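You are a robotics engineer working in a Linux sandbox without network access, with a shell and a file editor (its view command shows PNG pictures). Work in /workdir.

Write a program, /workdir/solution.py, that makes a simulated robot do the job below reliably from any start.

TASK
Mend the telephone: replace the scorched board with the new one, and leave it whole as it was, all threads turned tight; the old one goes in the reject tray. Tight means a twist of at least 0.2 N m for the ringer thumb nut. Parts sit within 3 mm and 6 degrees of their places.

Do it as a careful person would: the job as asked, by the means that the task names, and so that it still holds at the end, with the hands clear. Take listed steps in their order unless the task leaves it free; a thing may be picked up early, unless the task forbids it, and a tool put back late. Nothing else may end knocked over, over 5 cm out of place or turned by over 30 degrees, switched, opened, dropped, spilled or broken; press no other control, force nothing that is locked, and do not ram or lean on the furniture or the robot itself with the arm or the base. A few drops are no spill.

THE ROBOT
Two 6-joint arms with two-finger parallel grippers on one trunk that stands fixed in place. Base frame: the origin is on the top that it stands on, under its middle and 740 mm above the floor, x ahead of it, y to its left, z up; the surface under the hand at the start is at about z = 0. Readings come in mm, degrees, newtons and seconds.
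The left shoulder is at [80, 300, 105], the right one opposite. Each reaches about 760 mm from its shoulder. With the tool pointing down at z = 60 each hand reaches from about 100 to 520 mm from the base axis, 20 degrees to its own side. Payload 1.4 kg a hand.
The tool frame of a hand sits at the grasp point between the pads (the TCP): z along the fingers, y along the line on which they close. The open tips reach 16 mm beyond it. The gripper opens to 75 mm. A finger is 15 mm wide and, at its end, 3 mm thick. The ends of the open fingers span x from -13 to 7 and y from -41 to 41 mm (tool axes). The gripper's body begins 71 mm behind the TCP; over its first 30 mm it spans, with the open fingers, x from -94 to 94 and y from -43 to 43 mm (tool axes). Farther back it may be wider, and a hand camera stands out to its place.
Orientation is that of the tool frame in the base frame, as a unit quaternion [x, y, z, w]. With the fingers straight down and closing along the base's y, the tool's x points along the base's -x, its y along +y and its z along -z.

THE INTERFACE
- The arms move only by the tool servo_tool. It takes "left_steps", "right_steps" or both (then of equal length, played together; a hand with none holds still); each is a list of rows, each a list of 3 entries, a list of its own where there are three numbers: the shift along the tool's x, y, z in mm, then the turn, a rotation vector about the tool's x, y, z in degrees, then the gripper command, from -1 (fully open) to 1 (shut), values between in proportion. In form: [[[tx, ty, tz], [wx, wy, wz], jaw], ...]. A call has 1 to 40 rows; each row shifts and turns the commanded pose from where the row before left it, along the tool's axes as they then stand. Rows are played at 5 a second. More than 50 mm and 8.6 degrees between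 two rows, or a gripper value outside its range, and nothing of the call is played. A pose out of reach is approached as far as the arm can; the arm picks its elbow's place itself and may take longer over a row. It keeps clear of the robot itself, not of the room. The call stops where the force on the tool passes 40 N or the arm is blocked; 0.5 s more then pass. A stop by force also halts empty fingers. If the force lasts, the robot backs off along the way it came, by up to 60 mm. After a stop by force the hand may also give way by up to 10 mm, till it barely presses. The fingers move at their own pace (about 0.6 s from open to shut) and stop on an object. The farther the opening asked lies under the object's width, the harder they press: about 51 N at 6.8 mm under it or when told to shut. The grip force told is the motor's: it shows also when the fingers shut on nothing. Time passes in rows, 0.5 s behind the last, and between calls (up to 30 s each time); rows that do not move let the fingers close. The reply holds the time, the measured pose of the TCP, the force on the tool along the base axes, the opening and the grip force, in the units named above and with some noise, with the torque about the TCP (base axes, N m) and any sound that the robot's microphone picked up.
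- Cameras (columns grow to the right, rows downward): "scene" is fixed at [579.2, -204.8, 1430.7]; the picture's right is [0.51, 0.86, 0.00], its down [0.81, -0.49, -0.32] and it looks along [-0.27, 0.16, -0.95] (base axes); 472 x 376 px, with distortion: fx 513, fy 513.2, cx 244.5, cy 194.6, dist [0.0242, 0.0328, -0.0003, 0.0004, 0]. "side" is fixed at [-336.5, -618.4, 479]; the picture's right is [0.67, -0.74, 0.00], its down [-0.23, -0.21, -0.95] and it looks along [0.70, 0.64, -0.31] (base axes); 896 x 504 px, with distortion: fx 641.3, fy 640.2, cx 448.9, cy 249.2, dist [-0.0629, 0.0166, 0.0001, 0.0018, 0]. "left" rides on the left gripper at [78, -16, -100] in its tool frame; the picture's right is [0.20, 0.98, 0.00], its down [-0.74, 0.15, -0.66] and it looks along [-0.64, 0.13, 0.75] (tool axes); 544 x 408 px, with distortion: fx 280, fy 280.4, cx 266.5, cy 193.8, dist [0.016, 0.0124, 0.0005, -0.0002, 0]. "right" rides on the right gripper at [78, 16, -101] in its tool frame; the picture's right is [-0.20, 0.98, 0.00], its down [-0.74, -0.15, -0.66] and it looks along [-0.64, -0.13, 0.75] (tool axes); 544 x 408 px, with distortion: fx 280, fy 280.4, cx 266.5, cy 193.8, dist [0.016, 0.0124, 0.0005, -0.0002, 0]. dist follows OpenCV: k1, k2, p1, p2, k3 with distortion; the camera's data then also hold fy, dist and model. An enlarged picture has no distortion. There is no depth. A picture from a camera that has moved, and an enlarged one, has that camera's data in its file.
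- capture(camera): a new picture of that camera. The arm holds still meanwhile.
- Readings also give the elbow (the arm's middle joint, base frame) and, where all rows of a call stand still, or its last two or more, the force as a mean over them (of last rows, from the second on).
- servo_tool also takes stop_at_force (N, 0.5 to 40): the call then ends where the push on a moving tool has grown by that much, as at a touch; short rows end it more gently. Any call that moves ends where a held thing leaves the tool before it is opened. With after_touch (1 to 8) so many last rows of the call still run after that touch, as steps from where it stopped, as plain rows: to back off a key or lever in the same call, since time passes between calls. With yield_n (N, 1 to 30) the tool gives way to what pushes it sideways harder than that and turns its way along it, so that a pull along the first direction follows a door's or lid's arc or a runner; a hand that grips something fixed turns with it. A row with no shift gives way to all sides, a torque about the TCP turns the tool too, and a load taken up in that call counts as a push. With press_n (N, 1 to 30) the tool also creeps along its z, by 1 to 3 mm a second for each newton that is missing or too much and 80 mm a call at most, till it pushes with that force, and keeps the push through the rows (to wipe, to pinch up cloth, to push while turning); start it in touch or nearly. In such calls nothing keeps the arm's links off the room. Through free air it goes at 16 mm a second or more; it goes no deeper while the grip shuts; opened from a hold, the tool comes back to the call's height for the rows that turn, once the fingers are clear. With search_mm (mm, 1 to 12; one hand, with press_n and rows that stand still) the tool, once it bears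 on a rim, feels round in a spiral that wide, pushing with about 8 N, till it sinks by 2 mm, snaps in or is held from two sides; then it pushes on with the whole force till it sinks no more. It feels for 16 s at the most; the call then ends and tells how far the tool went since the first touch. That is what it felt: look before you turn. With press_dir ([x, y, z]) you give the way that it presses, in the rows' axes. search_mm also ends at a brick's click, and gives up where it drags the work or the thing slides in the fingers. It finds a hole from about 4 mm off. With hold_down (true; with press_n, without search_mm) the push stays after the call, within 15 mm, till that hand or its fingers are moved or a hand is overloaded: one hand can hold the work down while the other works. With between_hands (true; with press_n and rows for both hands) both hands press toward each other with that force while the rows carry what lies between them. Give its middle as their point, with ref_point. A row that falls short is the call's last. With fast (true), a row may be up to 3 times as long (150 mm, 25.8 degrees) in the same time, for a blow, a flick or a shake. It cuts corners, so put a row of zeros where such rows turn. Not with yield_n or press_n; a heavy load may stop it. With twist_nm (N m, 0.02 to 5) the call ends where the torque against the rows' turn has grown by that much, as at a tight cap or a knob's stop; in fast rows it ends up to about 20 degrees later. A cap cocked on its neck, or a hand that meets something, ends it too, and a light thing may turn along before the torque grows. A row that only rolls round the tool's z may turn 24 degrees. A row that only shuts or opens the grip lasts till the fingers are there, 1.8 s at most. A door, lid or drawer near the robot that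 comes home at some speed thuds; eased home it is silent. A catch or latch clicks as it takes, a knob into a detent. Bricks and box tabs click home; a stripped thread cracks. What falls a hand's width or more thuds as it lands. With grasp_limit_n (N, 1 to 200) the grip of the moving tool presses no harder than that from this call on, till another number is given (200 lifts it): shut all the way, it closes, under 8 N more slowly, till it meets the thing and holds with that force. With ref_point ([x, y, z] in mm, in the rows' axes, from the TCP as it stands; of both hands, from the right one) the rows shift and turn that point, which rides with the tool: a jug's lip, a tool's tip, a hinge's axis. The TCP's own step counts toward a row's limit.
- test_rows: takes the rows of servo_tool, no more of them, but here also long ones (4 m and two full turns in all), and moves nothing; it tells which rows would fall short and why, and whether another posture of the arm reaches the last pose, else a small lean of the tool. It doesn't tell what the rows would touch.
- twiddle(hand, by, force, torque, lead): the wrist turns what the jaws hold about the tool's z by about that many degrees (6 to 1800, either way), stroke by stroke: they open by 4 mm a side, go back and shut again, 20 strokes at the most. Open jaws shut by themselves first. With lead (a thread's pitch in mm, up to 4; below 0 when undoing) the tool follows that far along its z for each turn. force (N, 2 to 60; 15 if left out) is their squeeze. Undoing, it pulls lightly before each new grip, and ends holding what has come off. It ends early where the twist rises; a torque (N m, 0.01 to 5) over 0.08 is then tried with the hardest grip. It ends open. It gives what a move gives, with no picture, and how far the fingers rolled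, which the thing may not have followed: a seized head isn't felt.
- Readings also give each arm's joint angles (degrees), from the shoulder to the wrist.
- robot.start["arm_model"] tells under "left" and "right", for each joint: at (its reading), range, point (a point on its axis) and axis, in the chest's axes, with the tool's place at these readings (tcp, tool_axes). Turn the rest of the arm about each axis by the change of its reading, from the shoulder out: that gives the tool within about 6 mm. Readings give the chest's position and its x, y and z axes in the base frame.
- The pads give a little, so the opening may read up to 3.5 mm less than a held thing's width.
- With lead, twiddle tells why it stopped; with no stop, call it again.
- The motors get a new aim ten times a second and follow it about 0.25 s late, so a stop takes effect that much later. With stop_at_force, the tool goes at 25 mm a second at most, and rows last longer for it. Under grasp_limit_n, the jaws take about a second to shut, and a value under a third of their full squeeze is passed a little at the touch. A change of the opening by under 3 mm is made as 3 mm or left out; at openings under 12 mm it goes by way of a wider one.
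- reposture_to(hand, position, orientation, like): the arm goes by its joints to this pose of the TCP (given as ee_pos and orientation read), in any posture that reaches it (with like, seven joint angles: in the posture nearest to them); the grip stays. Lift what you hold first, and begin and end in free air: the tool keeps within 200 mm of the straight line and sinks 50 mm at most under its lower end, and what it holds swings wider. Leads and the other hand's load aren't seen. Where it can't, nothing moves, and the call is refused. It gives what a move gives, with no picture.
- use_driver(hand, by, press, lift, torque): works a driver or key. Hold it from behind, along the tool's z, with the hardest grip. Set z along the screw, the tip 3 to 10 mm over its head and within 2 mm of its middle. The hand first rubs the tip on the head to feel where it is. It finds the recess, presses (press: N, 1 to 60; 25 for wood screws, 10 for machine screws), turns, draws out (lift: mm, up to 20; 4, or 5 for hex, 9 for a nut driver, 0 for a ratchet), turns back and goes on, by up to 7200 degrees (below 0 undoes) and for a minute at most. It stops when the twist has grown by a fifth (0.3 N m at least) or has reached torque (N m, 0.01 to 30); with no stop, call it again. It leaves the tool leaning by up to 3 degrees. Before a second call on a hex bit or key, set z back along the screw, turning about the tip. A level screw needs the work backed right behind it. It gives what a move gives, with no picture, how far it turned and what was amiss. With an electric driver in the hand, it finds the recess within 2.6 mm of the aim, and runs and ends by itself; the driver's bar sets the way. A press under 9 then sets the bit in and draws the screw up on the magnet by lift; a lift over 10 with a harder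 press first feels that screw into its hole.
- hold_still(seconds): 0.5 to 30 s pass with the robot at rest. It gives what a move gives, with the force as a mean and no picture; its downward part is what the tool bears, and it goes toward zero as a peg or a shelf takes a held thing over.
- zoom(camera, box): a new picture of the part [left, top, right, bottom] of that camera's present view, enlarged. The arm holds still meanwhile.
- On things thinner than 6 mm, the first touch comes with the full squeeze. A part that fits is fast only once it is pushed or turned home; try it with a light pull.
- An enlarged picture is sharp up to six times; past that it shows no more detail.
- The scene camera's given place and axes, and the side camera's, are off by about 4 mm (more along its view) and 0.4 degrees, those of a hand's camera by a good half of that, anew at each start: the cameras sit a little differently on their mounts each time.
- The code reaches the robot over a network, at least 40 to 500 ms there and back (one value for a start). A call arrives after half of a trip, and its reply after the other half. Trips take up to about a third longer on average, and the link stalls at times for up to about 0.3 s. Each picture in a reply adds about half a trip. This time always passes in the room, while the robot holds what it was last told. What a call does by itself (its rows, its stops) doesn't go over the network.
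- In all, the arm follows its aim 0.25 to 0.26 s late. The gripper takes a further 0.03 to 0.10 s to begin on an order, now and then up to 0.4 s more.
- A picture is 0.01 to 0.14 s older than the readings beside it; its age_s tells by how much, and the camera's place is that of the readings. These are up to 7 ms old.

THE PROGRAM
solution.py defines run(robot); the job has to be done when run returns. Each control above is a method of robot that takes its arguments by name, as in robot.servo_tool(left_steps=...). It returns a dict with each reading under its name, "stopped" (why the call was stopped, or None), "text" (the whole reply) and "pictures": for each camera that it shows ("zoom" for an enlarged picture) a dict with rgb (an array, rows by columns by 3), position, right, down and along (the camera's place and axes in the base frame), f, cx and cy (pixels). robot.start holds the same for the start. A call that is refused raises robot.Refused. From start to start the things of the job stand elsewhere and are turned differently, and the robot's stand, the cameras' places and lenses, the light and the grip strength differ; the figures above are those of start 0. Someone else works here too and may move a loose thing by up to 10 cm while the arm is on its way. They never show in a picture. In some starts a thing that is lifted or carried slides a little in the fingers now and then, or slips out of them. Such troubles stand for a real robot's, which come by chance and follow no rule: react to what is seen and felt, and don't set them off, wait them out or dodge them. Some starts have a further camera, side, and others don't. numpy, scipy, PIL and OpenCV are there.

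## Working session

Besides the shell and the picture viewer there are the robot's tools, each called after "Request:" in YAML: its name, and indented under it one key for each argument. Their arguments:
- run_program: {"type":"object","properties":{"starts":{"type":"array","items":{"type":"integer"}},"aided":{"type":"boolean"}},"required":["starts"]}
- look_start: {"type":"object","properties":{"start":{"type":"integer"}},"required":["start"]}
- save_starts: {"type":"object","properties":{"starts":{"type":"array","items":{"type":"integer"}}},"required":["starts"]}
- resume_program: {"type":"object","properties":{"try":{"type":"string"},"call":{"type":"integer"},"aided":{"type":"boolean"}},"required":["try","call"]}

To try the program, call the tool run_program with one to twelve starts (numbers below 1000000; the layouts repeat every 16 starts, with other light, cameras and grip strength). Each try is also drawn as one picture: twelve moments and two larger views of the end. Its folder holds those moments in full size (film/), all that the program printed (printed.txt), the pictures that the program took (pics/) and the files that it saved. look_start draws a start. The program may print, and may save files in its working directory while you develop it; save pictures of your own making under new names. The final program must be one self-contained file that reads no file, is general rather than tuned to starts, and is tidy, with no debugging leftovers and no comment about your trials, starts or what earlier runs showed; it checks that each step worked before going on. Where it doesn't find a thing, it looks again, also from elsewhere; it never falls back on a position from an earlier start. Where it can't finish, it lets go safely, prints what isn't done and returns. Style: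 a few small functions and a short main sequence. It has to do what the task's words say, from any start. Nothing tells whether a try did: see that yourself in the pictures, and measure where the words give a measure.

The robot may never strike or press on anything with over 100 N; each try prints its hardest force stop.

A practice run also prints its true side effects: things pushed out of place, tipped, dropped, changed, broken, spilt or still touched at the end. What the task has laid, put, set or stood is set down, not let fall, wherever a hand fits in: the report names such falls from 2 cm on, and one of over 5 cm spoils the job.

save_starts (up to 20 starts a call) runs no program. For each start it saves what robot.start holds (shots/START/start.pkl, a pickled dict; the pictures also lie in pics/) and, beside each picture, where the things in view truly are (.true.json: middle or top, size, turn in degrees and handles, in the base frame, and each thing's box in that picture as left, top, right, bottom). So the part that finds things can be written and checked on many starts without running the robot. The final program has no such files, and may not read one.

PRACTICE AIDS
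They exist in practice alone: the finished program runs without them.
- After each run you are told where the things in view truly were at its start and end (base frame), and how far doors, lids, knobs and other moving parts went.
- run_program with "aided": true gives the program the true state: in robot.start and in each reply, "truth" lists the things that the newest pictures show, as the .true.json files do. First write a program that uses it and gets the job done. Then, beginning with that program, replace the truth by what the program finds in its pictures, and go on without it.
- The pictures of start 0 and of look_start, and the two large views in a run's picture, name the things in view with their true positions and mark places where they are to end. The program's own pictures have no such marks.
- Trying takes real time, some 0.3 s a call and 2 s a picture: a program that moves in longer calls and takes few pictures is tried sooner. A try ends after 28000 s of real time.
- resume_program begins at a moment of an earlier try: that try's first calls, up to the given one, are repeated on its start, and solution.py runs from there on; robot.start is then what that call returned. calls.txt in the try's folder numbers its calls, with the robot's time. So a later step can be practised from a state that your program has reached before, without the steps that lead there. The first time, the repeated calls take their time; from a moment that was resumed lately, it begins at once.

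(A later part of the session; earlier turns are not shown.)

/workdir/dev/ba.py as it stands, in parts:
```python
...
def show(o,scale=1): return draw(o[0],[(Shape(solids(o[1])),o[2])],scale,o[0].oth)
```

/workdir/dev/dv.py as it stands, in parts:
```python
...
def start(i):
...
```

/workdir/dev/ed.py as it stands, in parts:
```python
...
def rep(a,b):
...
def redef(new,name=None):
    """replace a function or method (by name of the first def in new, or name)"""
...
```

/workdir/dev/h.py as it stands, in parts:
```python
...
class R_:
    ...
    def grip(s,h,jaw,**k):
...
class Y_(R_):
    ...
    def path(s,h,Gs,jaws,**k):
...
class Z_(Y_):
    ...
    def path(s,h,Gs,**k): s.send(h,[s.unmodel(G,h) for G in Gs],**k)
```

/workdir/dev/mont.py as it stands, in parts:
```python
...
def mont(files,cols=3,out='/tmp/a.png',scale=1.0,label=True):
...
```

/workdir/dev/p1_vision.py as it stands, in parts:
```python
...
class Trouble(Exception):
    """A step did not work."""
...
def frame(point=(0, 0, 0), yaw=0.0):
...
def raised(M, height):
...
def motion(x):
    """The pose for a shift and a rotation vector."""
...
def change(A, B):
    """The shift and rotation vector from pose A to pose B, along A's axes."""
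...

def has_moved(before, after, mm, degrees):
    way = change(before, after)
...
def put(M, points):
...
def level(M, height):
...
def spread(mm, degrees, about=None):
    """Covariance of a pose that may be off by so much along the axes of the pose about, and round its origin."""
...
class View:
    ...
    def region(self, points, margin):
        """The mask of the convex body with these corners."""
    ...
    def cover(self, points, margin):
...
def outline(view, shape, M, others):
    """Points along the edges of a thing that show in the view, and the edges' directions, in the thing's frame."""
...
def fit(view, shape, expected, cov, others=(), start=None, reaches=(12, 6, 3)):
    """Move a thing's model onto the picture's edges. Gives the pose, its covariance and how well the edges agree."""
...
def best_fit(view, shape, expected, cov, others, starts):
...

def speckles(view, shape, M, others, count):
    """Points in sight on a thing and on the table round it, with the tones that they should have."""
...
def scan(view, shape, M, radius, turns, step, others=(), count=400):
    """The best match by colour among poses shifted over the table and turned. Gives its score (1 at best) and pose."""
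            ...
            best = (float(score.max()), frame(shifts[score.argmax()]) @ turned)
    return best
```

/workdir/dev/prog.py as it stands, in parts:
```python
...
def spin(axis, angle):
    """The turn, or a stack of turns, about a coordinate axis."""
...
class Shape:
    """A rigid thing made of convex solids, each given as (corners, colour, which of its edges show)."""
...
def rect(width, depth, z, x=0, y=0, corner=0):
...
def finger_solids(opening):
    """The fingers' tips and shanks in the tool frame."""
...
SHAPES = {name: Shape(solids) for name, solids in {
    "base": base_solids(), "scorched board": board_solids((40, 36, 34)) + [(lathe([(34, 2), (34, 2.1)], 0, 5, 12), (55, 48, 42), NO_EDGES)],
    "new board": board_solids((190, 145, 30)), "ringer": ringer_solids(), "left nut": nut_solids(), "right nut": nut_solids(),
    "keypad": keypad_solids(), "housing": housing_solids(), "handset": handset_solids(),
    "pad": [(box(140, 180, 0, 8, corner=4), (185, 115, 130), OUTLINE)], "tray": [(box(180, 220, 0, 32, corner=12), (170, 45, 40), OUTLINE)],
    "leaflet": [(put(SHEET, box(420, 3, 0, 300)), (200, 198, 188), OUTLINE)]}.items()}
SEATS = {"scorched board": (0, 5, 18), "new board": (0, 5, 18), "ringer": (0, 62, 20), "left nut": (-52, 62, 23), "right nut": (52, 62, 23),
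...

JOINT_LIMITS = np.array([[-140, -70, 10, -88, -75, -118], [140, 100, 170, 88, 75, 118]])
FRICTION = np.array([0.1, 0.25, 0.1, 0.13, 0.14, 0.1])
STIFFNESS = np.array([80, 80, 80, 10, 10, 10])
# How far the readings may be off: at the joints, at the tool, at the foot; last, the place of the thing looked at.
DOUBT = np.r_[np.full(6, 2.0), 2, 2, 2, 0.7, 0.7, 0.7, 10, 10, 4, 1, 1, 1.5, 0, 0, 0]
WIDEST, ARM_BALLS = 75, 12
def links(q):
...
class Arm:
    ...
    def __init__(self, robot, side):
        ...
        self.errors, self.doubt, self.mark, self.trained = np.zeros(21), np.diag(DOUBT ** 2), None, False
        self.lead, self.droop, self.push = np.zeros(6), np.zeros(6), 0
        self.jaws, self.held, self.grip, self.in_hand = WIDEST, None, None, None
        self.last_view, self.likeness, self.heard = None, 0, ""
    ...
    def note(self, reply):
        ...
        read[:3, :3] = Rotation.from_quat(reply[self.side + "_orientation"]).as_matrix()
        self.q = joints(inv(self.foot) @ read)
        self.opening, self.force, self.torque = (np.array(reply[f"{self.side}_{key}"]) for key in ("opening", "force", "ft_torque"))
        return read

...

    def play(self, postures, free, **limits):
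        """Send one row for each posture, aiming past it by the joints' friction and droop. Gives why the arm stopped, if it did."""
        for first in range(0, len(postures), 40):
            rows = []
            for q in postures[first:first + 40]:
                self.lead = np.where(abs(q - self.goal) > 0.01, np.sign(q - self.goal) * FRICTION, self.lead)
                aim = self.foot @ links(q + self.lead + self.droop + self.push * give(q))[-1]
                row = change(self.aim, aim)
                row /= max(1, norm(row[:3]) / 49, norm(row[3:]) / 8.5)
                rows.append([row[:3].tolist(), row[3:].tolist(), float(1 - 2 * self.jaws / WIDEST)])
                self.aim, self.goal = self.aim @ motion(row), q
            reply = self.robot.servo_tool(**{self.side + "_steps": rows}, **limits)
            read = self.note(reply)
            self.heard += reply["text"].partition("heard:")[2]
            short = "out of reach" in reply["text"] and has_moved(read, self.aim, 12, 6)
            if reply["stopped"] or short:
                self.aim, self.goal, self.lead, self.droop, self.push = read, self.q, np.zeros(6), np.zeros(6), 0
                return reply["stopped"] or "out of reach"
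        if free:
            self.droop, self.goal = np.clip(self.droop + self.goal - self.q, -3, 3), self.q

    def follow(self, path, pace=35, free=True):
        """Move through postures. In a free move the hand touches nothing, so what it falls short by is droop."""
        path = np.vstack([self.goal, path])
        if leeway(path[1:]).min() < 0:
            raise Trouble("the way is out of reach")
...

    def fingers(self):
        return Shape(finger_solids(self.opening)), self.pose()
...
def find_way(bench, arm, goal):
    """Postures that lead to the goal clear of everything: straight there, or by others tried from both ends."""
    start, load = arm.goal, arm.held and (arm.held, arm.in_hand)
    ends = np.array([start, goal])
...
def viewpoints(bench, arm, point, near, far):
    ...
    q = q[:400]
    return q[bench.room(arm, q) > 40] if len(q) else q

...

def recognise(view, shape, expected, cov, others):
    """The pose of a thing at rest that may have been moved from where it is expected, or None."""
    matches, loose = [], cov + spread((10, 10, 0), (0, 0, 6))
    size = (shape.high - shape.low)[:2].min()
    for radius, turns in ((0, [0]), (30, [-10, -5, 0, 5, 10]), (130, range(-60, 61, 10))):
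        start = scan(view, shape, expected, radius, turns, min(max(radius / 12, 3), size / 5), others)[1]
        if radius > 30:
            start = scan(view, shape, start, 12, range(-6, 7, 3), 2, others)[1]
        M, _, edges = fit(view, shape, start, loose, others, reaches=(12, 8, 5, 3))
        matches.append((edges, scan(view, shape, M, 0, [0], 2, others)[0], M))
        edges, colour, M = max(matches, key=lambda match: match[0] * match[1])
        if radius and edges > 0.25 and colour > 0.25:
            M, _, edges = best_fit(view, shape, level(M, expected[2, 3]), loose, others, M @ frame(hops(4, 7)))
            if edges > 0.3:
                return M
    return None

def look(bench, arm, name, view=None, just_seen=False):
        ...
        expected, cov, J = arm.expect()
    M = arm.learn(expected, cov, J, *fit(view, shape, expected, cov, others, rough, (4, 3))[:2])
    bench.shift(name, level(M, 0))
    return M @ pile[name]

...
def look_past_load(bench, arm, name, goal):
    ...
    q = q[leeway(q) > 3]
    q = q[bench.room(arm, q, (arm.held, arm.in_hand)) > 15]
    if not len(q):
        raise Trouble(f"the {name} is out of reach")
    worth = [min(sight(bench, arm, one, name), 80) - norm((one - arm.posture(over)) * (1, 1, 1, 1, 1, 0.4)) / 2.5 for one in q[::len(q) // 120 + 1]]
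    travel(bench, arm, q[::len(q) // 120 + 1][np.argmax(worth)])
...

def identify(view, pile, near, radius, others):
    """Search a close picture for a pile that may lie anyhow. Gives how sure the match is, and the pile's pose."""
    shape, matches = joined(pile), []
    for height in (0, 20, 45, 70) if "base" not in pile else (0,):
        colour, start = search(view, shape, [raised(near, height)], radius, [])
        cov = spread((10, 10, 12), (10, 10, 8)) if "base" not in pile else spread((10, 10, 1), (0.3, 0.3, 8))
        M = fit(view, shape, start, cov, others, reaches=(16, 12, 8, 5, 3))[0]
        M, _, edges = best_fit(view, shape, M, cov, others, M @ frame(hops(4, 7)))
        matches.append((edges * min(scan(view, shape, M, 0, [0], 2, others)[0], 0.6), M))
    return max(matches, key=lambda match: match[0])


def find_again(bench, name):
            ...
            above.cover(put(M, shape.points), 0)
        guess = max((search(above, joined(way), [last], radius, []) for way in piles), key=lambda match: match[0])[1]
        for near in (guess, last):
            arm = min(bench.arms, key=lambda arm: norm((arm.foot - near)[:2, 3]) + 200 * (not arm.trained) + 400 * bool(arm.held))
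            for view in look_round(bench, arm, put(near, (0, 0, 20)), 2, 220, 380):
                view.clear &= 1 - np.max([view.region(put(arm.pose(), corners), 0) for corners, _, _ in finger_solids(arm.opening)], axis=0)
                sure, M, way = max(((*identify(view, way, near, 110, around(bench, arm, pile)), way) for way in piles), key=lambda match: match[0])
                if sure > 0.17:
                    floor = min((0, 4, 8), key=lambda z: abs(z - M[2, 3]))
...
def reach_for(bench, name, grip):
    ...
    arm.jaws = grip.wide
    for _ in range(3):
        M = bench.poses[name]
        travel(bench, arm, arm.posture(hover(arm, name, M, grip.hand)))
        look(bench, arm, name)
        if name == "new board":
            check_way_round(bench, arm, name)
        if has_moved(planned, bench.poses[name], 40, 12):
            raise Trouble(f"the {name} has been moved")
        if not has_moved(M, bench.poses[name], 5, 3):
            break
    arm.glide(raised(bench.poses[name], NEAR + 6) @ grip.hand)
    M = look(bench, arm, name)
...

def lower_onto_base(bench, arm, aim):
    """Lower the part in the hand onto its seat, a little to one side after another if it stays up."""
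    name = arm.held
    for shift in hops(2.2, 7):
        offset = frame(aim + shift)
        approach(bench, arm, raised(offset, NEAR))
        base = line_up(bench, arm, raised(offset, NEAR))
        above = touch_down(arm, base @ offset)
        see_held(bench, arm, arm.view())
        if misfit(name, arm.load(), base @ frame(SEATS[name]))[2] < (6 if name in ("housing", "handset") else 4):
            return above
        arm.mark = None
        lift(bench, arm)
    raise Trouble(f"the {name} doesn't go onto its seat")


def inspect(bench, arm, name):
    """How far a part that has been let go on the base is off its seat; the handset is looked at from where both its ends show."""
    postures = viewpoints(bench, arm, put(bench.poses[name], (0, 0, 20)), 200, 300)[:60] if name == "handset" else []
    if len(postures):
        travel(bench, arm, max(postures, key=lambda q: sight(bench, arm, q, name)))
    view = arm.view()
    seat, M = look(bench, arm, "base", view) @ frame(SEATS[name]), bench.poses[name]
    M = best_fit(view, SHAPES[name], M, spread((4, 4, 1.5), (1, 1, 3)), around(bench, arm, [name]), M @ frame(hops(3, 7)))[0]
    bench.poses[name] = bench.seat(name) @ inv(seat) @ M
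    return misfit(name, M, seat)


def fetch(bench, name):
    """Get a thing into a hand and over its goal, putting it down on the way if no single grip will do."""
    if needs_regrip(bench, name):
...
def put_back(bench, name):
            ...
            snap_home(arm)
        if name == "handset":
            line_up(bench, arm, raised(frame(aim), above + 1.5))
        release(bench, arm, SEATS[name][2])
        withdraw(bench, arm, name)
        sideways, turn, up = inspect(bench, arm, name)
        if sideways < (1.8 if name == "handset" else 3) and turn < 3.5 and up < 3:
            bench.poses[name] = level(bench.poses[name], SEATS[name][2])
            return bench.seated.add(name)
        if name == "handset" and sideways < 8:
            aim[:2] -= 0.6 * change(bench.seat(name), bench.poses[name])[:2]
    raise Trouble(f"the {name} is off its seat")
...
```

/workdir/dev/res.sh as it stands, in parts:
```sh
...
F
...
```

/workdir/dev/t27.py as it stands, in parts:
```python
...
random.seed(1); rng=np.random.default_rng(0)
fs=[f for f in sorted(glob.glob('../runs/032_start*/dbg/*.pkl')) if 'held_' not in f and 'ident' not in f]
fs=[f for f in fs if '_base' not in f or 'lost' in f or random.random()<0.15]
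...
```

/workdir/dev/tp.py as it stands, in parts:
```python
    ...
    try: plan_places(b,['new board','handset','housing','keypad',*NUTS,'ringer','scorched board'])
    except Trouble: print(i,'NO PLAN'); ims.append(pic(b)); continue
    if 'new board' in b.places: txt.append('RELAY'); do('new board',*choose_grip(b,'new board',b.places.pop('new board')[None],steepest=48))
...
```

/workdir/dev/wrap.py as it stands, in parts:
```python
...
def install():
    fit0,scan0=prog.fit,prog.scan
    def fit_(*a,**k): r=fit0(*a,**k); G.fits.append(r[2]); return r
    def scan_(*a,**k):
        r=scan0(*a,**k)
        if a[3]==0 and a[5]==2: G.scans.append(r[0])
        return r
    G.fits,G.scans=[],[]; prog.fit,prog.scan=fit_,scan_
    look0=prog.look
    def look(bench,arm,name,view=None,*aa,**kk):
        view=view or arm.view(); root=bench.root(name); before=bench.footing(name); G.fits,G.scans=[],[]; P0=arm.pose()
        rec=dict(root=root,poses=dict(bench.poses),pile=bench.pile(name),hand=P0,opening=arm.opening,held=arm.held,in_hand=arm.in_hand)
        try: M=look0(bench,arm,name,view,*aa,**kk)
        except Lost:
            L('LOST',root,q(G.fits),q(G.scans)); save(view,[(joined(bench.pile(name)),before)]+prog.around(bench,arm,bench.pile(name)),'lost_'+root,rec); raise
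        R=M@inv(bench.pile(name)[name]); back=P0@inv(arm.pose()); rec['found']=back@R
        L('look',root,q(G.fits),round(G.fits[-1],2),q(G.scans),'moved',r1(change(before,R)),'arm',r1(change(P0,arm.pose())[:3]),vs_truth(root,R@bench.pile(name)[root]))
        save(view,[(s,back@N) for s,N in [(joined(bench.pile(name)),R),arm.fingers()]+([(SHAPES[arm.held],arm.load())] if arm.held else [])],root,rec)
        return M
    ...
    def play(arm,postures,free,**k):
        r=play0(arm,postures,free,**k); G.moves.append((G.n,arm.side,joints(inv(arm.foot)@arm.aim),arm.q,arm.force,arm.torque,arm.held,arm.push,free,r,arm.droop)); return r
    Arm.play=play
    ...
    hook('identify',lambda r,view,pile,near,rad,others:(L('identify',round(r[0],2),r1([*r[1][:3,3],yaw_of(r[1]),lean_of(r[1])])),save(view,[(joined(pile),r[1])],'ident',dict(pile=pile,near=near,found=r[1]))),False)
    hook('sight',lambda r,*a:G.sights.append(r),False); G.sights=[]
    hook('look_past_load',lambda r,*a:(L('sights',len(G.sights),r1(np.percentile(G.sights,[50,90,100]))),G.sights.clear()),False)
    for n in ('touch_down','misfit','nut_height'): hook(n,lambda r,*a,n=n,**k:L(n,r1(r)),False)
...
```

View /tmp/a.png

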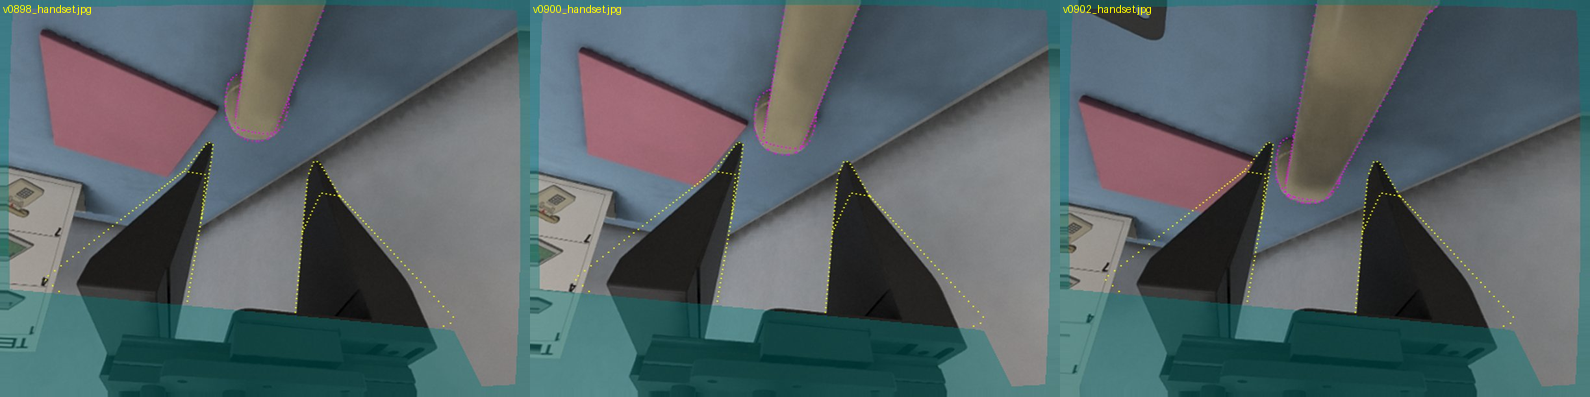

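```bash
cd /workdir/dev && cat > e1.py <<'E'
from ed import *
rep('JOINT_LIMITS = np.array([[-140, -70, 10,','JOINT_LIMITS = np.array([[-140, -70, 22,')
rep('''def has_moved(before''','''def nudged(M, x):
    """A pose shifted, and turned about its own origin, along the base axes."""
    return frame(M[:3, 3]) @ motion(x) @ frame(-M[:3, 3]) @ M


def nudge_between(A, B):
    return change(frame(A[:3, 3]), B @ inv(A) @ frame(A[:3, 3]))


def has_moved(before''')
rep('self.lead, self.droop, self.push = np.zeros(6), np.zeros(6), 0\n        self.jaws','self.lead, self.skew, self.droop, self.push = np.zeros(6), np.zeros(6), np.zeros(6), 0\n        self.jaws')
rep('''        self.q = joints(inv(self.foot) @ read)
''','''        q = joints(inv(self.foot) @ read)
        self.q = np.where(np.isnan(q), np.delete(reply[self.side + "_joint angles"], 2), q)
''')
redef('''
    def play(self, postures, free, **limits):
        """Send one row for each posture, aiming past it by the joints' friction and droop. Gives why the arm stopped, if it did."""
        if leeway(np.array(postures)).min() < -8:
            raise Trouble("the place is out of reach")
        for first in range(0, len(postures), 40):
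            rows = []
            for q in postures[first:first + 40]:
                self.lead = np.where(abs(q - self.goal) > 0.01, np.sign(q - self.goal) * FRICTION, self.lead)
                row = change(self.aim, nudged(self.foot @ links(q + self.lead + self.push * give(q))[-1], self.skew + self.droop))
                row = (row / max(1, norm(row[:3]) / 49, norm(row[3:]) / 8.4)).round(1)
                rows.append([row[:3].tolist(), row[3:].tolist(), float(1 - 2 * self.jaws / WIDEST)])
                self.aim, self.goal = self.aim @ motion(row), q
            reply = self.robot.servo_tool(**{self.side + "_steps": rows}, **limits)
            read = self.note(reply)
            self.heard += reply["text"].partition("heard:")[2]
            if reply["stopped"] or "out of reach" in reply["text"] and has_moved(read, self.aim, 25, 8):
                self.aim, self.goal, self.push = read, self.q, 0
                self.lead, self.skew, self.droop = np.zeros((3, 6))
                return reply["stopped"] or "out of reach"
        if free:
            droop = np.clip(self.droop + nudge_between(read, self.foot @ links(self.goal)[-1]), -MOST_DROOP, MOST_DROOP)
            lasting = 0 if self.held or norm(droop[:3]) > 9 else 0.3
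            self.skew, self.droop, self.goal = self.skew + lasting * droop, (1 - lasting) * droop, self.q
''')
rep('''STIFFNESS = np.array([80, 80, 80, 10, 10, 10])
''','''STIFFNESS = np.array([80, 80, 80, 10, 10, 10])
MOST_DROOP = np.array([12, 12, 20, 4, 4, 4])
''')
rep('''def speckles(''','''def speckles(''')
rep('''    return best

''','''    return best

''') if 0 else None
s=open('p1_vision.py').read().rstrip('\n')+'''


def support(view, shape, match, others):
    """How strongly a picture speaks for a match, by the edges, their number and the colours; over 1 it can be trusted."""
    M, _, edges = match
    colour = scan(view, shape, M, 0, [0], 2, others)[0]
    return (edges > 0.22) * (edges - 0.1) * len(outline(view, shape, M, others)[0]) ** 0.5 * (0.3 + colour) / 1.3
'''
open('p1_vision.py','w').write(s)
redef('''
def recognise(view, shape, expected, cov, others):
    """The pose of a thing at rest that may have been moved from where it is expected, or None."""
    loose, size = cov + spread((10, 10, 0), (0, 0, 6)), (shape.high - shape.low)[:2].min()
    starts = [expected, scan(view, shape, expected, 30, range(-10, 11, 5), 3, others)[1],
              scan(view, shape, expected, 130, range(-60, 61, 10), min(11, size / 5), others, 250)[1]]
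    starts[2] = scan(view, shape, starts[2], 12, range(-6, 7, 3), 2, others)[1]
    matches = [fit(view, shape, start, loose, others, reaches=(12, 8, 5, 3)) for start in starts]
    M = max(matches, key=lambda match: match[2] * support(view, shape, (match[0], None, 0.3), others))[0]
    moved = best_fit(view, shape, level(M, expected[2, 3]), loose, others, M @ frame(hops(4, 7)))
    still = fit(view, shape, expected, cov, others, reaches=(5, 3, 3))
    sure_still, sure_moved = (support(view, shape, match, others) for match in (still, moved))
    if max(sure_still, sure_moved) > 1:
        return (still if sure_still > max(1, 0.9 * sure_moved) else moved)[0]
    return None
''')
rep('''    M = arm.learn(expected, cov, J, *fit(view, shape, expected, cov, others, rough, (4, 3))[:2])
    bench.shift(name, level(M, 0))
''','''    found, found_cov, edges = fit(view, shape, expected, cov, others, rough, (4, 3))
    if edges < 0.2:
        raise Trouble(f"the {root} doesn't show well")
    M = arm.learn(expected, cov, J, found, found_cov)
    view.pose = arm.pose() @ arm.mount
    bench.shift(name, level(M, 0))
''')
rep('''min(sight(bench, arm, one, name), 80) - norm((one - arm.posture(over)) * (1, 1, 1, 1, 1, 0.4)) / 2.5''','''min(sight(bench, arm, one, name), 70) - norm((one - arm.posture(over)) * (1, 1, 1, 1, 1, 0.4)) / 7''')
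rep('''    return q[bench.room(arm, q) > 40] if len(q) else q''','''    return q[bench.room(arm, q, arm.cargo()) > 40] if len(q) else q''')
rep('''    def fingers(self):''','''    def cargo(self):
        return self.held and (self.held, self.in_hand)

    def fingers(self):''')
rep('''    start, load = arm.goal, arm.held and (arm.held, arm.in_hand)''','''    start, load = arm.goal, arm.cargo()''')
rep('''bench.room(arm, q, (arm.held, arm.in_hand)) > 15''','''bench.room(arm, q, arm.cargo()) > 15''')
redef('''
def identify(view, pile, near, radius, others):
    """Search a close picture for a pile that may lie anyhow. Gives how sure the match is, and the pile's pose."""
    shape, matches, may_lean = joined(pile), [], "base" not in pile and "tray" not in pile
    cov = spread((10, 10, 12), (10, 10, 8)) if may_lean else spread((10, 10, 3), (1, 1, 8))
    for height in (0, 20, 45, 70) if may_lean else (0,):
        M = fit(view, shape, search(view, shape, [raised(near, height)], radius, [])[1], cov, others, reaches=(16, 12, 8, 5, 3))[0]
        match = best_fit(view, shape, M, cov, others, M @ frame(hops(4, 7)))
        matches.append((support(view, shape, match, others), match[0]))
    return max(matches, key=lambda match: match[0])
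''')
rep('''                view.clear &= 1 - np.max([view.region(put(arm.pose(), corners), 0) for corners, _, _ in finger_solids(arm.opening)], axis=0)
''','''                for shape, M in [arm.fingers()] + ([(SHAPES[arm.held], arm.load())] if arm.held else []):
                    for corners, _, _ in shape.solids:
                        view.cover(put(M, corners), 0)
''')
rep("if sure > 0.17:","if sure > 1.3:")
rep('''        guess = max((search(above, joined(way), [last], radius, []) for way in piles), key=lambda match: match[0])[1]
''','''        score, guess = max((search(above, joined(way), [last], radius, []) for way in piles), key=lambda match: match[0])
        if score > 0.65 and name in ("base", "tray"):
            bench.shift(name, guess)
            return bench.strays.discard(name)
''')
redef('''
def lower_onto_base(bench, arm, aim):
    """Lower the part in the hand onto its seat in short stages, a little to one side after another if it stays up."""
    name = arm.held
    for shift in hops(1.6, 7):
        offset = frame(aim + shift)
        approach(bench, arm, raised(offset, NEAR))
        base = line_up(bench, arm, raised(offset, NEAR))
        for height in (14.5, 11, 6):
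            arm.settle(base @ raised(offset, height) @ inv(arm.in_hand), 0.7)
            if arm.load()[2, 3] > (base @ offset)[2, 3] + height + 2.5:
                break
        above = touch_down(arm, base @ offset)
        see_held(bench, arm, arm.view())
        if misfit(name, arm.load(), base @ frame(SEATS[name]))[2] < (6 if name in ("housing", "handset") else 4):
            return above
        arm.mark = None
        lift(bench, arm)
    raise Trouble(f"the {name} doesn't go onto its seat")
''')
redef('''
def inspect(bench, arm, name):
    """How far a part that has been let go on the base is off its seat; the handset is looked at from where both its ends show."""
    postures = viewpoints(bench, arm, put(bench.poses[name], (0, 0, 20)), 200, 300)[:60] if name == "handset" else []
    if len(postures):
        travel(bench, arm, max(postures, key=lambda q: sight(bench, arm, q, name, alone=True)))
    view = arm.view()
    base, M = look(bench, arm, "base", view), bench.poses[name]
    rest = {n: offset for n, offset in bench.pile(name).items() if n != name}
    base = fit(view, joined(rest), base, spread((2, 2, 0.3), (0.1, 0.1, 1)), around(bench, arm, rest), reaches=(4, 3))[0]
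    M = best_fit(view, SHAPES[name], M, spread((4, 4, 1.5), (1, 1, 3)), around(bench, arm, [name]), M @ frame(hops(3, 7)))[0]
    bench.poses[name] = bench.poses["base"] @ inv(base) @ M
    return misfit(name, bench.poses[name], bench.seat(name))
''')
redef('''
def sight(bench, arm, q, name, alone=False):
    """How many points of the edges of a thing, or its pile, the camera would see in this posture, along x or y, whichever are fewer."""
    then, view, pile = copy(arm), copy(arm.last_view), bench.pile(name)
    then.q, view.pose, pile = q, arm.pose(q) @ arm.mount, {name: pile[name]} if alone else pile
    return abs(outline(view, joined(pile), bench.footing(name), around(bench, then, pile))[1][:, :2]).sum(0).min()
''')
rep('''        release(bench, arm, SEATS[name][2])
        withdraw(bench, arm, name)
        sideways, turn, up = inspect(bench, arm, name)
        if sideways < (1.8 if name == "handset" else 3) and turn < 3.5 and up < 3:
            bench.poses[name] = level(bench.poses[name], SEATS[name][2])
            return bench.seated.add(name)
''','''        release(bench, arm, SEATS[name][2])
        bench.seated.add(name)
        withdraw(bench, arm, name)
        sideways, turn, up = inspect(bench, arm, name)
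        if sideways < (2 if name == "handset" else 3) and turn < 4 and up < 3:
            bench.poses[name] = level(bench.poses[name], SEATS[name][2])
            return
''')
E
python e1.py; sed -i "s/hook('sight',lambda r,\*a:/hook('sight',lambda r,*a,**k:/" wrap.py; python - <<'E'
s=open('/workdir/dev/wrap.py').read()
s=s.replace("""    def scan_(*a,**k):
        r=scan0(*a,**k)
        if a[3]==0 and a[5]==2: G.scans.append(r[0])
        return r
    G.fits,G.scans=[],[]; prog.fit,prog.scan=fit_,scan_""","""    def scan_(*a,**k):
        r=scan0(*a,**k)
        if a[2][1] is not None: G.scans.append(r)
        return r
    G.fits,G.scans=[],[]; prog.fit,prog.support=fit_,scan_""").replace("fit0,scan0=prog.fit,prog.scan","fit0,scan0=prog.fit,prog.support")
s=s.replace("L('look',root,q(G.fits),round(G.fits[-1],2),q(G.scans)","L('look',root,[round(G.fits[-1],2)],r1(G.scans)")
s=s.replace("P0=arm.pose()\n        rec=dict(root","P0=arm.pose(); V0=copy(view)\n        rec=dict(root").replace("save(view,[(s,back@N)","save(V0,[(s,back@N)").replace("except Lost:","except Trouble:")
s=s.replace("free,r,arm.droop))","free,r,arm.droop,arm.skew))")
open('/workdir/dev/wrap.py','w').write(s)
E
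sh res.sh; python -c "
from dv import *
s,T=start(0); print([k for k in s if 'joint' in k]); print(s['left_joint angles'])"; cat tp.py
```

```text
['left_joint angles', 'right_joint angles']
[0.4, 25.1, 0.0, 75.2, 80.8, 89.8, 0.4]
import sys,os; sys.path.insert(0,'/workdir/dev')
from dv import *
from ts import Fake
def bench_of(i):
    f=f'/workdir/dev/bench{i}.pkl'
    if os.path.exists(f): return pickle.load(open(f,'rb'))
    b,T=bench_of_(i); b.robot=None
    for a in b.arms: a.robot=None
    pickle.dump((b,T),open(f,'wb')); return b,T
def follow(a,path,*x,**k): a.q=a.goal=np.array(path[-1],float)
prog.Arm.follow=follow
def bench_of_(i):
    r=Fake(i); b=Bench(r); prog.HOME,keep=FOLDED,prog.HOME
    order=[0,2,1]; r.d['scene']=[r.d['scene'][k] for k in order]
    def follow(a,path,*x,**k): a.q=a.goal=np.array(path[-1],float)
    def srch(view,shape,c,rad,oth,turns=ALL_ROUND):
        if len(turns)<20 and i in (5,7,15): return 1,(frame((620,740,0),-90) if i==5 else r.T['leaflet'])
        return search(view,shape,c,rad,oth,turns)
    prog.search=srch
    prog.Arm.follow=follow; survey(b); prog.HOME=keep
    for a in b.arms: a.home=a.q=a.goal=HOME+(a.home[0],0,0,0,0,0)
    return b,r.T
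def tray_goals(b): return np.array([b.poses['tray']@frame((0,0,4),a) for a in (0,180)])
def pic(b,arms=()):
    im=((b.headroom>0)[...,None]*np.array([90,110,140])).astype(np.uint8).repeat(3,0).repeat(3,1)
    px=lambda P:((P[:,1::-1]-GRID[0,0,1::-1])*.3+1).astype(np.int32)
    for n,M in b.poses.items():
        S=SHAPES[n]; c=(S.low+S.high)/2; cv2.polylines(im,[px(put(M,rect(*(S.high-S.low)[:2],0,*c[:2])))],True,(255,255,255) if n in b.seated else (255,255,0))
    return np.ascontiguousarray(im[::-1,::-1][40:330])
if __name__=='__main__':
  ims=[]
  for i in map(int,sys.argv[1:]):
    b,T=bench_of(i); t=time.time(); txt=[]
    def do(name,c,g,goal):
        if g is None: txt.append(f'{name} FAIL'); return
        a=g.arm
        try:
            a.jaws=g.wide; travel(b,a,hover(a,name,b.poses[name],g.hand)); del b.poses[name]; b.seated.discard(name); a.held,a.in_hand,a.jaws=name,inv(g.hand),g.width
            travel(b,a,hover(a,name,goal,g.hand))
        except Trouble as e:
            txt.append('!!way'); load=a.held and (a.held,a.in_hand); G=a.posture(hover(a,name,goal if a.held else b.poses[name],g.hand))
            print('   ',i,name,e,a.held,a.goal.round(),G.round(),b.room(a,np.array([a.goal,G,a.home]),load),[np.array([gap(a.balls(q),*t) for t in b.obstacles(a,())])[-6:].round() for q in (a.goal,G)]); a.q=a.goal=a.home
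        a.held=None; b.poses[name]=goal; txt.append(f'{name[:4]} {a.side[0]}{g.tilt}:{c:.0f}')
    try: plan_places(b,['new board','handset','housing','keypad',*NUTS,'ringer','scorched board'])
    except Trouble: print(i,'NO PLAN'); ims.append(pic(b)); continue
    if 'new board' in b.places: txt.append('RELAY'); do('new board',*choose_grip(b,'new board',b.places.pop('new board')[None],steepest=48))
    for name in ('handset','housing','keypad','left nut','right nut','ringer'):
        do(name,*choose_grip(b,name,b.places[name][None]))
    ims.append(pic(b))
    for name in ('scorched board','new board'):
        if name in b.places: txt.append('RELAY'); do(name,*choose_grip(b,name,b.places[name][None],steepest=48)); ims[-1]=pic(b)
        do(name,*choose_grip(b,name,*goals_of(b,name)))
    b.seated.add('new board')
    for name in ('ringer','left nut','right nut','keypad','housing','handset'):
        do(name,*choose_grip(b,name,*goals_of(b,name))); b.seated.add(name)
    print(i,round(time.time()-t),' '.join(txt),flush=True)
  mont(ims,2,out=f'/tmp/p{sys.argv[1]}.png')
```

```bash
cd /workdir/dev && rm -f bench*.pkl && cat > tp.py <<'E'
import sys,os; sys.path.insert(0,'/workdir/dev')
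from dv import *
from ts import Fake
def follow(a,path,*x,**k): a.q=a.goal=np.array(path[-1],float)
prog.Arm.follow=follow
def bench_of(i):
    f=f'/workdir/dev/bench{i}.pkl'
    if os.path.exists(f): return pickle.load(open(f,'rb'))
    r=Fake(i); b=Bench(r); prog.HOME,keep=FOLDED,prog.HOME; r.d['scene']=[r.d['scene'][k] for k in (0,2,1)]
    survey(b); prog.HOME=keep; b.robot=None
    for a in b.arms: a.home=a.q=a.goal=HOME+(a.home[0],0,0,0,0,0); a.robot=None
    pickle.dump(b,open(f,'wb')); return b
def pic(b):
    im=((b.headroom>0)[...,None]*np.array([90,110,140])).astype(np.uint8).repeat(3,0).repeat(3,1)
    px=lambda P:((P[:,1::-1]-GRID[0,0,1::-1])*.3+1).astype(np.int32)
    for n,M in b.poses.items():
        S=SHAPES[n]; c=(S.low+S.high)/2; cv2.polylines(im,[px(put(M,rect(*(S.high-S.low)[:2],0,*c[:2])))],True,(255,255,255) if n in b.seated else (255,255,0))
    return np.ascontiguousarray(im[::-1,::-1][40:330])
def dry(i,seed=0):
    b=bench_of(i); b.chance=np.random.default_rng(seed); t=time.time(); txt=[]; im=None
    def do(name,c,g,goal):
        if g is None: raise Trouble('no grip for '+name)
        a=g.arm; a.jaws=g.wide; travel(b,a,a.posture(hover(a,name,b.poses[name],g.hand))); e=a.q[2]
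        del b.poses[name]; b.seated.discard(name); a.held,a.in_hand,a.grip,a.jaws=name,inv(g.hand),g,g.width
        travel(b,a,a.posture(hover(a,name,goal,g.hand))); a.held=None; b.poses[name]=goal; txt.append(f'{name[:2]} {a.side[0]}{g.tilt}:{c:.0f}'+(f'e{min(e,a.q[2]):.0f}' if min(e,a.q[2])<36 else ''))
    try:
        for step,name in STEPS:
            if step is bring_near:
                plan_places(b,name)
                if name in b.places: txt.append('RELAY'); do(name,*way_aside(b,name))
            elif step is put_aside: do(name,*way_aside(b,name))
            else:
                if needs_regrip(b,name): txt.append('RELAY'); do(name,*way_aside(b,name))
                if step is reject: im=pic(b)
                do(name,*choose_grip(b,name,*goals_of(b,name)))
                if step is not reject: b.seated.add(name)
    except Trouble as e: txt.append(f'!!!! {name} {e}')
    print(i,round(time.time()-t),' '.join(txt),flush=True); return pic(b) if im is None else im
if __name__=='__main__':
  mont([dry(int(i),int(os.environ.get('SEED',0))) for i in sys.argv[1:]],2,out=f'/tmp/p{sys.argv[1]}.png')
E
export OMP_NUM_THREADS=1; python tp.py 0 1 2 3 4 5 6 7 > /tmp/o1 2>&1 & python tp.py 8 9 10 11 12 13 14 15 > /tmp/o2 2>&1; wait; cat /tmp/o1 /tmp/o2
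```

```text
0 18 ha l18:3 ho l18:3 ke r6:3 le l12:11 ri r6:7 ri l0:1 sc r6:2 ne l0:1 ri l0:1 le l6:13 ri r6:7 ke r6:2 ho l18:3 ha l18:3
1 18 RELAY ne l0:1 ha r0:4 ho r6:3 ke r0:5 le r6:7 ri r6:7 ri r12:2 sc r0:1 ne r0:2 ri r12:2 le r6:7 ri r6:7 ke r0:5 ho r6:3 ha r0:4
2 14 ha l12:2 ho l12:3 ke r6:2 le l12:7 ri l6:7 ri l0:1 sc r12:2 ne l0:1 ri l0:1 le l12:7 ri l6:7 ke r6:2 ho l12:3 ha l12:2
3 16 ha l18:4 ho r30:5 ke r0:2 le l6:7 ri r12:8 ri l12:3 sc r6:2 ne l0:2 ri l12:3 le l6:7 ri r12:8 ke r0:2 ho r30:5 ha l18:2
4 13 ha l0:5 ho l12:4 ke l6:2 le l6:7 ri l6:7 ri l0:2 sc l0:2 ne l12:2 ri l0:2 le l6:7 ri l6:7 ke l6:2 ho l12:4 ha l0:5
5 14 RELAY ne l42:8 ha l6:5 ho l24:6 ke l0:1 le l12:7 ri l12:7 ri l12:3 sc l0:2 ne l0:2 ri l12:3 le l6:7 ri l12:7 ke l0:1 ho l24:6 ha l6:5
6 16 RELAY ne l0:1 ha l30:5 ho r12:4 ke r0:2 le r6:6 ri r6:7 ri r6:2 sc r0:2 ne r0:2 ri r6:2 le r6:6 ri r6:7 ke r0:2 ho r12:4 ha l30:5
7 13 ha l12:4 ho l24:5 ke l0:1 le l6:7 ri l12:7 ri l0:1 sc l0:1 ne l18:3 ri l0:1 le l6:7 ri l12:7 ke l0:1 ho l24:5 ha l12:4
8 14 ha l12:2 ho l12:2 ke r6:2 le l12:6 ri l6:7 ri l0:2 sc r12:2 ne l0:1 ri l0:2 le l12:6 ri l6:7 ke r6:2 ho l12:2 ha l12:2
9 11 ha l30:8e32 ho l24:5 ke l0:1 le l12:7 ri l6:7 ri l0:2 sc r12:2 ne l0:1 ri l0:2 le l6:6 ri l6:7 ke l0:1 ho l24:4 ha l30:8e32
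10 15 ha l30:5e35 ho r18:4 ke r0:1 le r6:7 ri r6:7 ri r0:2 sc r0:2 ne l18:3 ri r0:2 le r6:7 ri r6:7 ke r0:1 ho r18:4 ha l30:5e35
11 14 ha l18:4 ho l18:2 ke l0:1 le l6:7 ri l12:7 ri l0:2 RELAY sc l0:2 sc r0:2 ne l6:2 ri l0:2 le l6:7 ri l12:7 ke l0:1 ho l18:2 ha l18:4
12 13 ha r0:4 ho r6:3 ke r0:2 le r6:7 ri r12:7 ri r0:2 sc r0:1 ne r24:4 ri r0:2 le r6:7 ri r12:7 ke r0:2 ho r6:3 ha r0:4
13 13 ha r18:3 ho r18:3 ke l6:1 le l18:12 ri r6:7 ri r6:2 sc r0:2 ne l6:2 ri r6:2 le l18:12 ri r6:7 ke l6:1 ho r18:3 ha r18:3
14 15 ha r18:3 ho r24:4 ke l6:2 le r12:9 ri r12:7 ri r6:2 sc r0:2 ne l12:2 ri r6:2 le r12:9 ri r12:7 ke l6:2 ho r24:4 ha r18:3
15 14 ha l18:3 ho l18:3 ke l0:2 le l12:7 ri r6:7 ri l0:1 sc r6:2 ne l0:1 ri l0:1 le l12:7 ri r6:7 ke l0:2 ho l18:3 ha l18:3
```

```bash
cd /workdir/dev && cat > t31.py <<'E'
from t17 import *
import random
random.seed(int(sys.argv[1])); rng=np.random.default_rng(0)
fs=[f for f in sorted(glob.glob('../runs/032_start*/dbg/*.pkl')) if 'held_' not in f and 'ident' not in f]
fs=[f for f in fs if '_base' not in f or 'lost' in f or random.random()<0.12][int(sys.argv[1])::2]
st={}; t=time.time()
for f in fs:
    v,rec=loadview(f); pile=rec['pile']; shape=joined(pile)
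    others=[(SHAPES[n],M) for n,M in rec['poses'].items() if n not in pile and n not in('tray','pad')]+[(Shape(finger_solids(rec['opening'])),rec['hand'])]
    if rec['held']: others.append((SHAPES[rec['held']],rec['hand']@rec['in_hand']))
    T=rec.get('found',level(rec['poses'][rec['root']],0))
    for d in (3,20,70):
        a=rng.uniform(0,6.3); E=frame(d*np.array([np.cos(a),np.sin(a),0]))@T@spin(2,rng.uniform(-1,1)*min(d/2,25))
        M=recognise(v,shape,E,spread((10,10,1.5),(0.6,0.6,4)),others)
        k='lost' if M is None else 'ok' if norm((M-T)[:3,3])<5 else 'WRONG'
        st.setdefault((rec['root'],d),[]).append(k)
        if k=='WRONG' or (k=='lost' and d==3): print(f[12:],d,k,M is not None and change(T,M).round())
for r in sorted({k[0] for k in st}): print(r,*[[st[r,d].count(k) for k in('ok','lost','WRONG')] for d in (3,20,70)])
print((time.time()-t)/len(fs)/3)
E
export OMP_NUM_THREADS=1; python t31.py 0 > /tmp/o1 2>&1 & python t31.py 1 > /tmp/o2 2>&1; wait; cat /tmp/o1 /tmp/o2
```

```text
start0/dbg/v0038_handset.pkl 3 WRONG [-11.  -0.   0.  -0.   0.   0.]
start0/dbg/v0038_handset.pkl 20 WRONG [-11.  -0.   0.  -0.   0.   0.]
start0/dbg/v0038_handset.pkl 70 WRONG [-11.  -0.   0.  -0.   0.   0.]
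start1/dbg/v0052_lost_base.pkl 20 WRONG [-18.  -0.  -1.  -0.  -0.   0.]
start1/dbg/v0082_handset.pkl 3 WRONG [-5. -0.  1. -0.  0.  0.]
start1/dbg/v0082_handset.pkl 20 WRONG [-8. -0.  0.  0.  0.  0.]
start1/dbg/v0082_handset.pkl 70 WRONG [68. -0.  0.  0. -0. -0.]
start11/dbg/v0036_handset.pkl 70 WRONG [-18.  -0.   1.   0.   0.   0.]
start11/dbg/v0865_handset.pkl 70 WRONG [-80.  -0.  -0.   0.  -0.   1.]
start2/dbg/v0024_base.pkl 20 WRONG [-12.  -0.  -0.  -0.   0.   0.]
start5/dbg/v0392_tray.pkl 3 WRONG [-4.  2. -2.  0.  0. -0.]
start5/dbg/v0392_tray.pkl 20 WRONG [-4.  2. -2.  0.  0. -0.]
start5/dbg/v0392_tray.pkl 70 WRONG [30.  0. -0. -0.  0. -0.]
base [52, 0, 0] [46, 4, 2] [35, 17, 0]
handset [6, 0, 2] [6, 0, 2] [3, 1, 4]
housing [10, 0, 0] [7, 3, 0] [6, 4, 0]
keypad [6, 0, 0] [6, 0, 0] [2, 4, 0]
left nut [6, 0, 0] [6, 0, 0] [4, 2, 0]
new board [16, 0, 0] [16, 0, 0] [14, 2, 0]
right nut [6, 0, 0] [6, 0, 0] [4, 2, 0]
ringer [13, 0, 0] [13, 0, 0] [13, 0, 0]
scorched board [6, 0, 0] [6, 0, 0] [3, 3, 0]
tray [1, 0, 1] [0, 1, 1] [0, 1, 1]
0.4621303030649821
start1/dbg/v0082_handset.pkl 3 WRONG [-7. -0.  0. -0.  0.  0.]
start1/dbg/v0082_handset.pkl 20 WRONG [17.  0.  0.  0. -0. -0.]
start1/dbg/v0082_handset.pkl 70 WRONG [16.  0.  0.  0. -0. -0.]
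start1/dbg/v0131_lost_base.pkl 20 WRONG [-12.   0.  -0.  -0.   0.   0.]
start11/dbg/v0462_base.pkl 70 WRONG [ -0. -85.  -0.  -0.  -0.  -0.]
start11/dbg/v0479_base.pkl 20 WRONG [-0. 16.  0.  0.  0.  0.]
start11/dbg/v0479_base.pkl 70 WRONG [ -0. -66.   0.   0.   0.  -0.]
start5/dbg/v0392_tray.pkl 3 WRONG [-4.  2. -2.  0.  0. -0.]
start5/dbg/v0392_tray.pkl 20 WRONG [-4. 17. -2. -0.  0. -1.]
start7/dbg/v0037_handset.pkl 70 WRONG [-11.  83.  -0.   0.  -0.  11.]
start7/dbg/v0508_lost_base.pkl 3 WRONG [ 2.  5. -0.  0. -0.  1.]
base [46, 0, 1] [39, 6, 2] [31, 14, 2]
handset [8, 0, 1] [8, 0, 1] [6, 1, 2]
housing [12, 0, 0] [11, 1, 0] [8, 4, 0]
keypad [8, 0, 0] [8, 0, 0] [6, 2, 0]
left nut [6, 0, 0] [6, 0, 0] [3, 3, 0]
new board [13, 0, 0] [13, 0, 0] [12, 1, 0]
right nut [6, 0, 0] [6, 0, 0] [1, 5, 0]
ringer [9, 0, 0] [9, 0, 0] [8, 1, 0]
scorched board [7, 0, 0] [7, 0, 0] [4, 3, 0]
tray [1, 0, 1] [1, 0, 1] [1, 1, 0]
0.4571075846835011
```

```bash
cd /workdir/dev && cat > e1.py <<'E'
from ed import *
redef('''
def find_vantage(bench, arm, name, near, alone=False):
    """Take the hand to a place near this pose, as far to one side as its camera needs to see a thing well."""
    aside = bench.chance.uniform((-300, -300, 0, -90), (300, 300, 120, 90), (1500, 4)) * np.linspace(0, 1, 1500)[:, None] ** 0.4
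    q = arm.posture(frame(near[:3, 3] + aside[:, :3], aside[:, 3]) @ frame(-near[:3, 3]) @ near)
    q = q[leeway(q) > 3]
    q = q[bench.room(arm, q, arm.cargo()) > 15]
    if not len(q):
        raise Trouble(f"the {name} is out of reach")
    q = q[::len(q) // 120 + 1]
    cost = norm((q - np.nan_to_num(arm.posture(near))) * (1, 1, 1, 1, 1, 0.4), axis=1) / 7
    travel(bench, arm, q[np.argmax([min(sight(bench, arm, one, name, alone), 70) for one in q] - cost)])


def look_past_load(bench, arm, name, goal):
    """Carry the thing in the hand toward a goal, and look from there at the thing named."""
    find_vantage(bench, arm, name, hover(arm, arm.held, goal, inv(arm.in_hand)))
    look_with_load(bench, arm, name)
''','look_past_load')
rep('''    for _ in range(3):
        M = bench.poses[name]
        travel(bench, arm, arm.posture(hover(arm, name, M, grip.hand)))
        look(bench, arm, name)
        if name == "new board":
            check_way_round(bench, arm, name)
        if has_moved(planned, bench.poses[name], 40, 12):
            raise Trouble(f"the {name} has been moved")
        if not has_moved(M, bench.poses[name], 5, 3):
            break
''','''    find_vantage(bench, arm, name, hover(arm, name, planned, grip.hand))
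    look(bench, arm, name)
    if name == "new board":
        check_way_round(bench, arm, name)
    for _ in range(3):
        M = bench.poses[name]
        if has_moved(planned, M, 40, 12):
            raise Trouble(f"the {name} has been moved")
        travel(bench, arm, arm.posture(hover(arm, name, M, grip.hand)))
        if not has_moved(M, look(bench, arm, name), 5, 3):
            break
''')
rep('''    postures = viewpoints(bench, arm, put(bench.poses[name], (0, 0, 20)), 200, 300)[:60] if name == "handset" else []
    if len(postures):
        travel(bench, arm, max(postures, key=lambda q: sight(bench, arm, q, name, alone=True)))
''','''    if name == "handset":
        find_vantage(bench, arm, name, arm.pose(), alone=True)
''')
rep("def sight(bench, arm, q, name, alone=False):","def sight(bench, arm, q, name, alone):")
E
python e1.py; sed -i "s/hook('look_past_load',lambda r,\*a:/hook('find_vantage',lambda r,*a,**k:/; s/r1(np.percentile(G.sights,\[50,90,100\])))/r1(np.percentile(G.sights,[50,100])),round(sight(a[0],a[1],a[1].q,a[2],k.get('alone',False))))/" wrap.py; sh res.sh; cd ..
```

```text
(no output)
```

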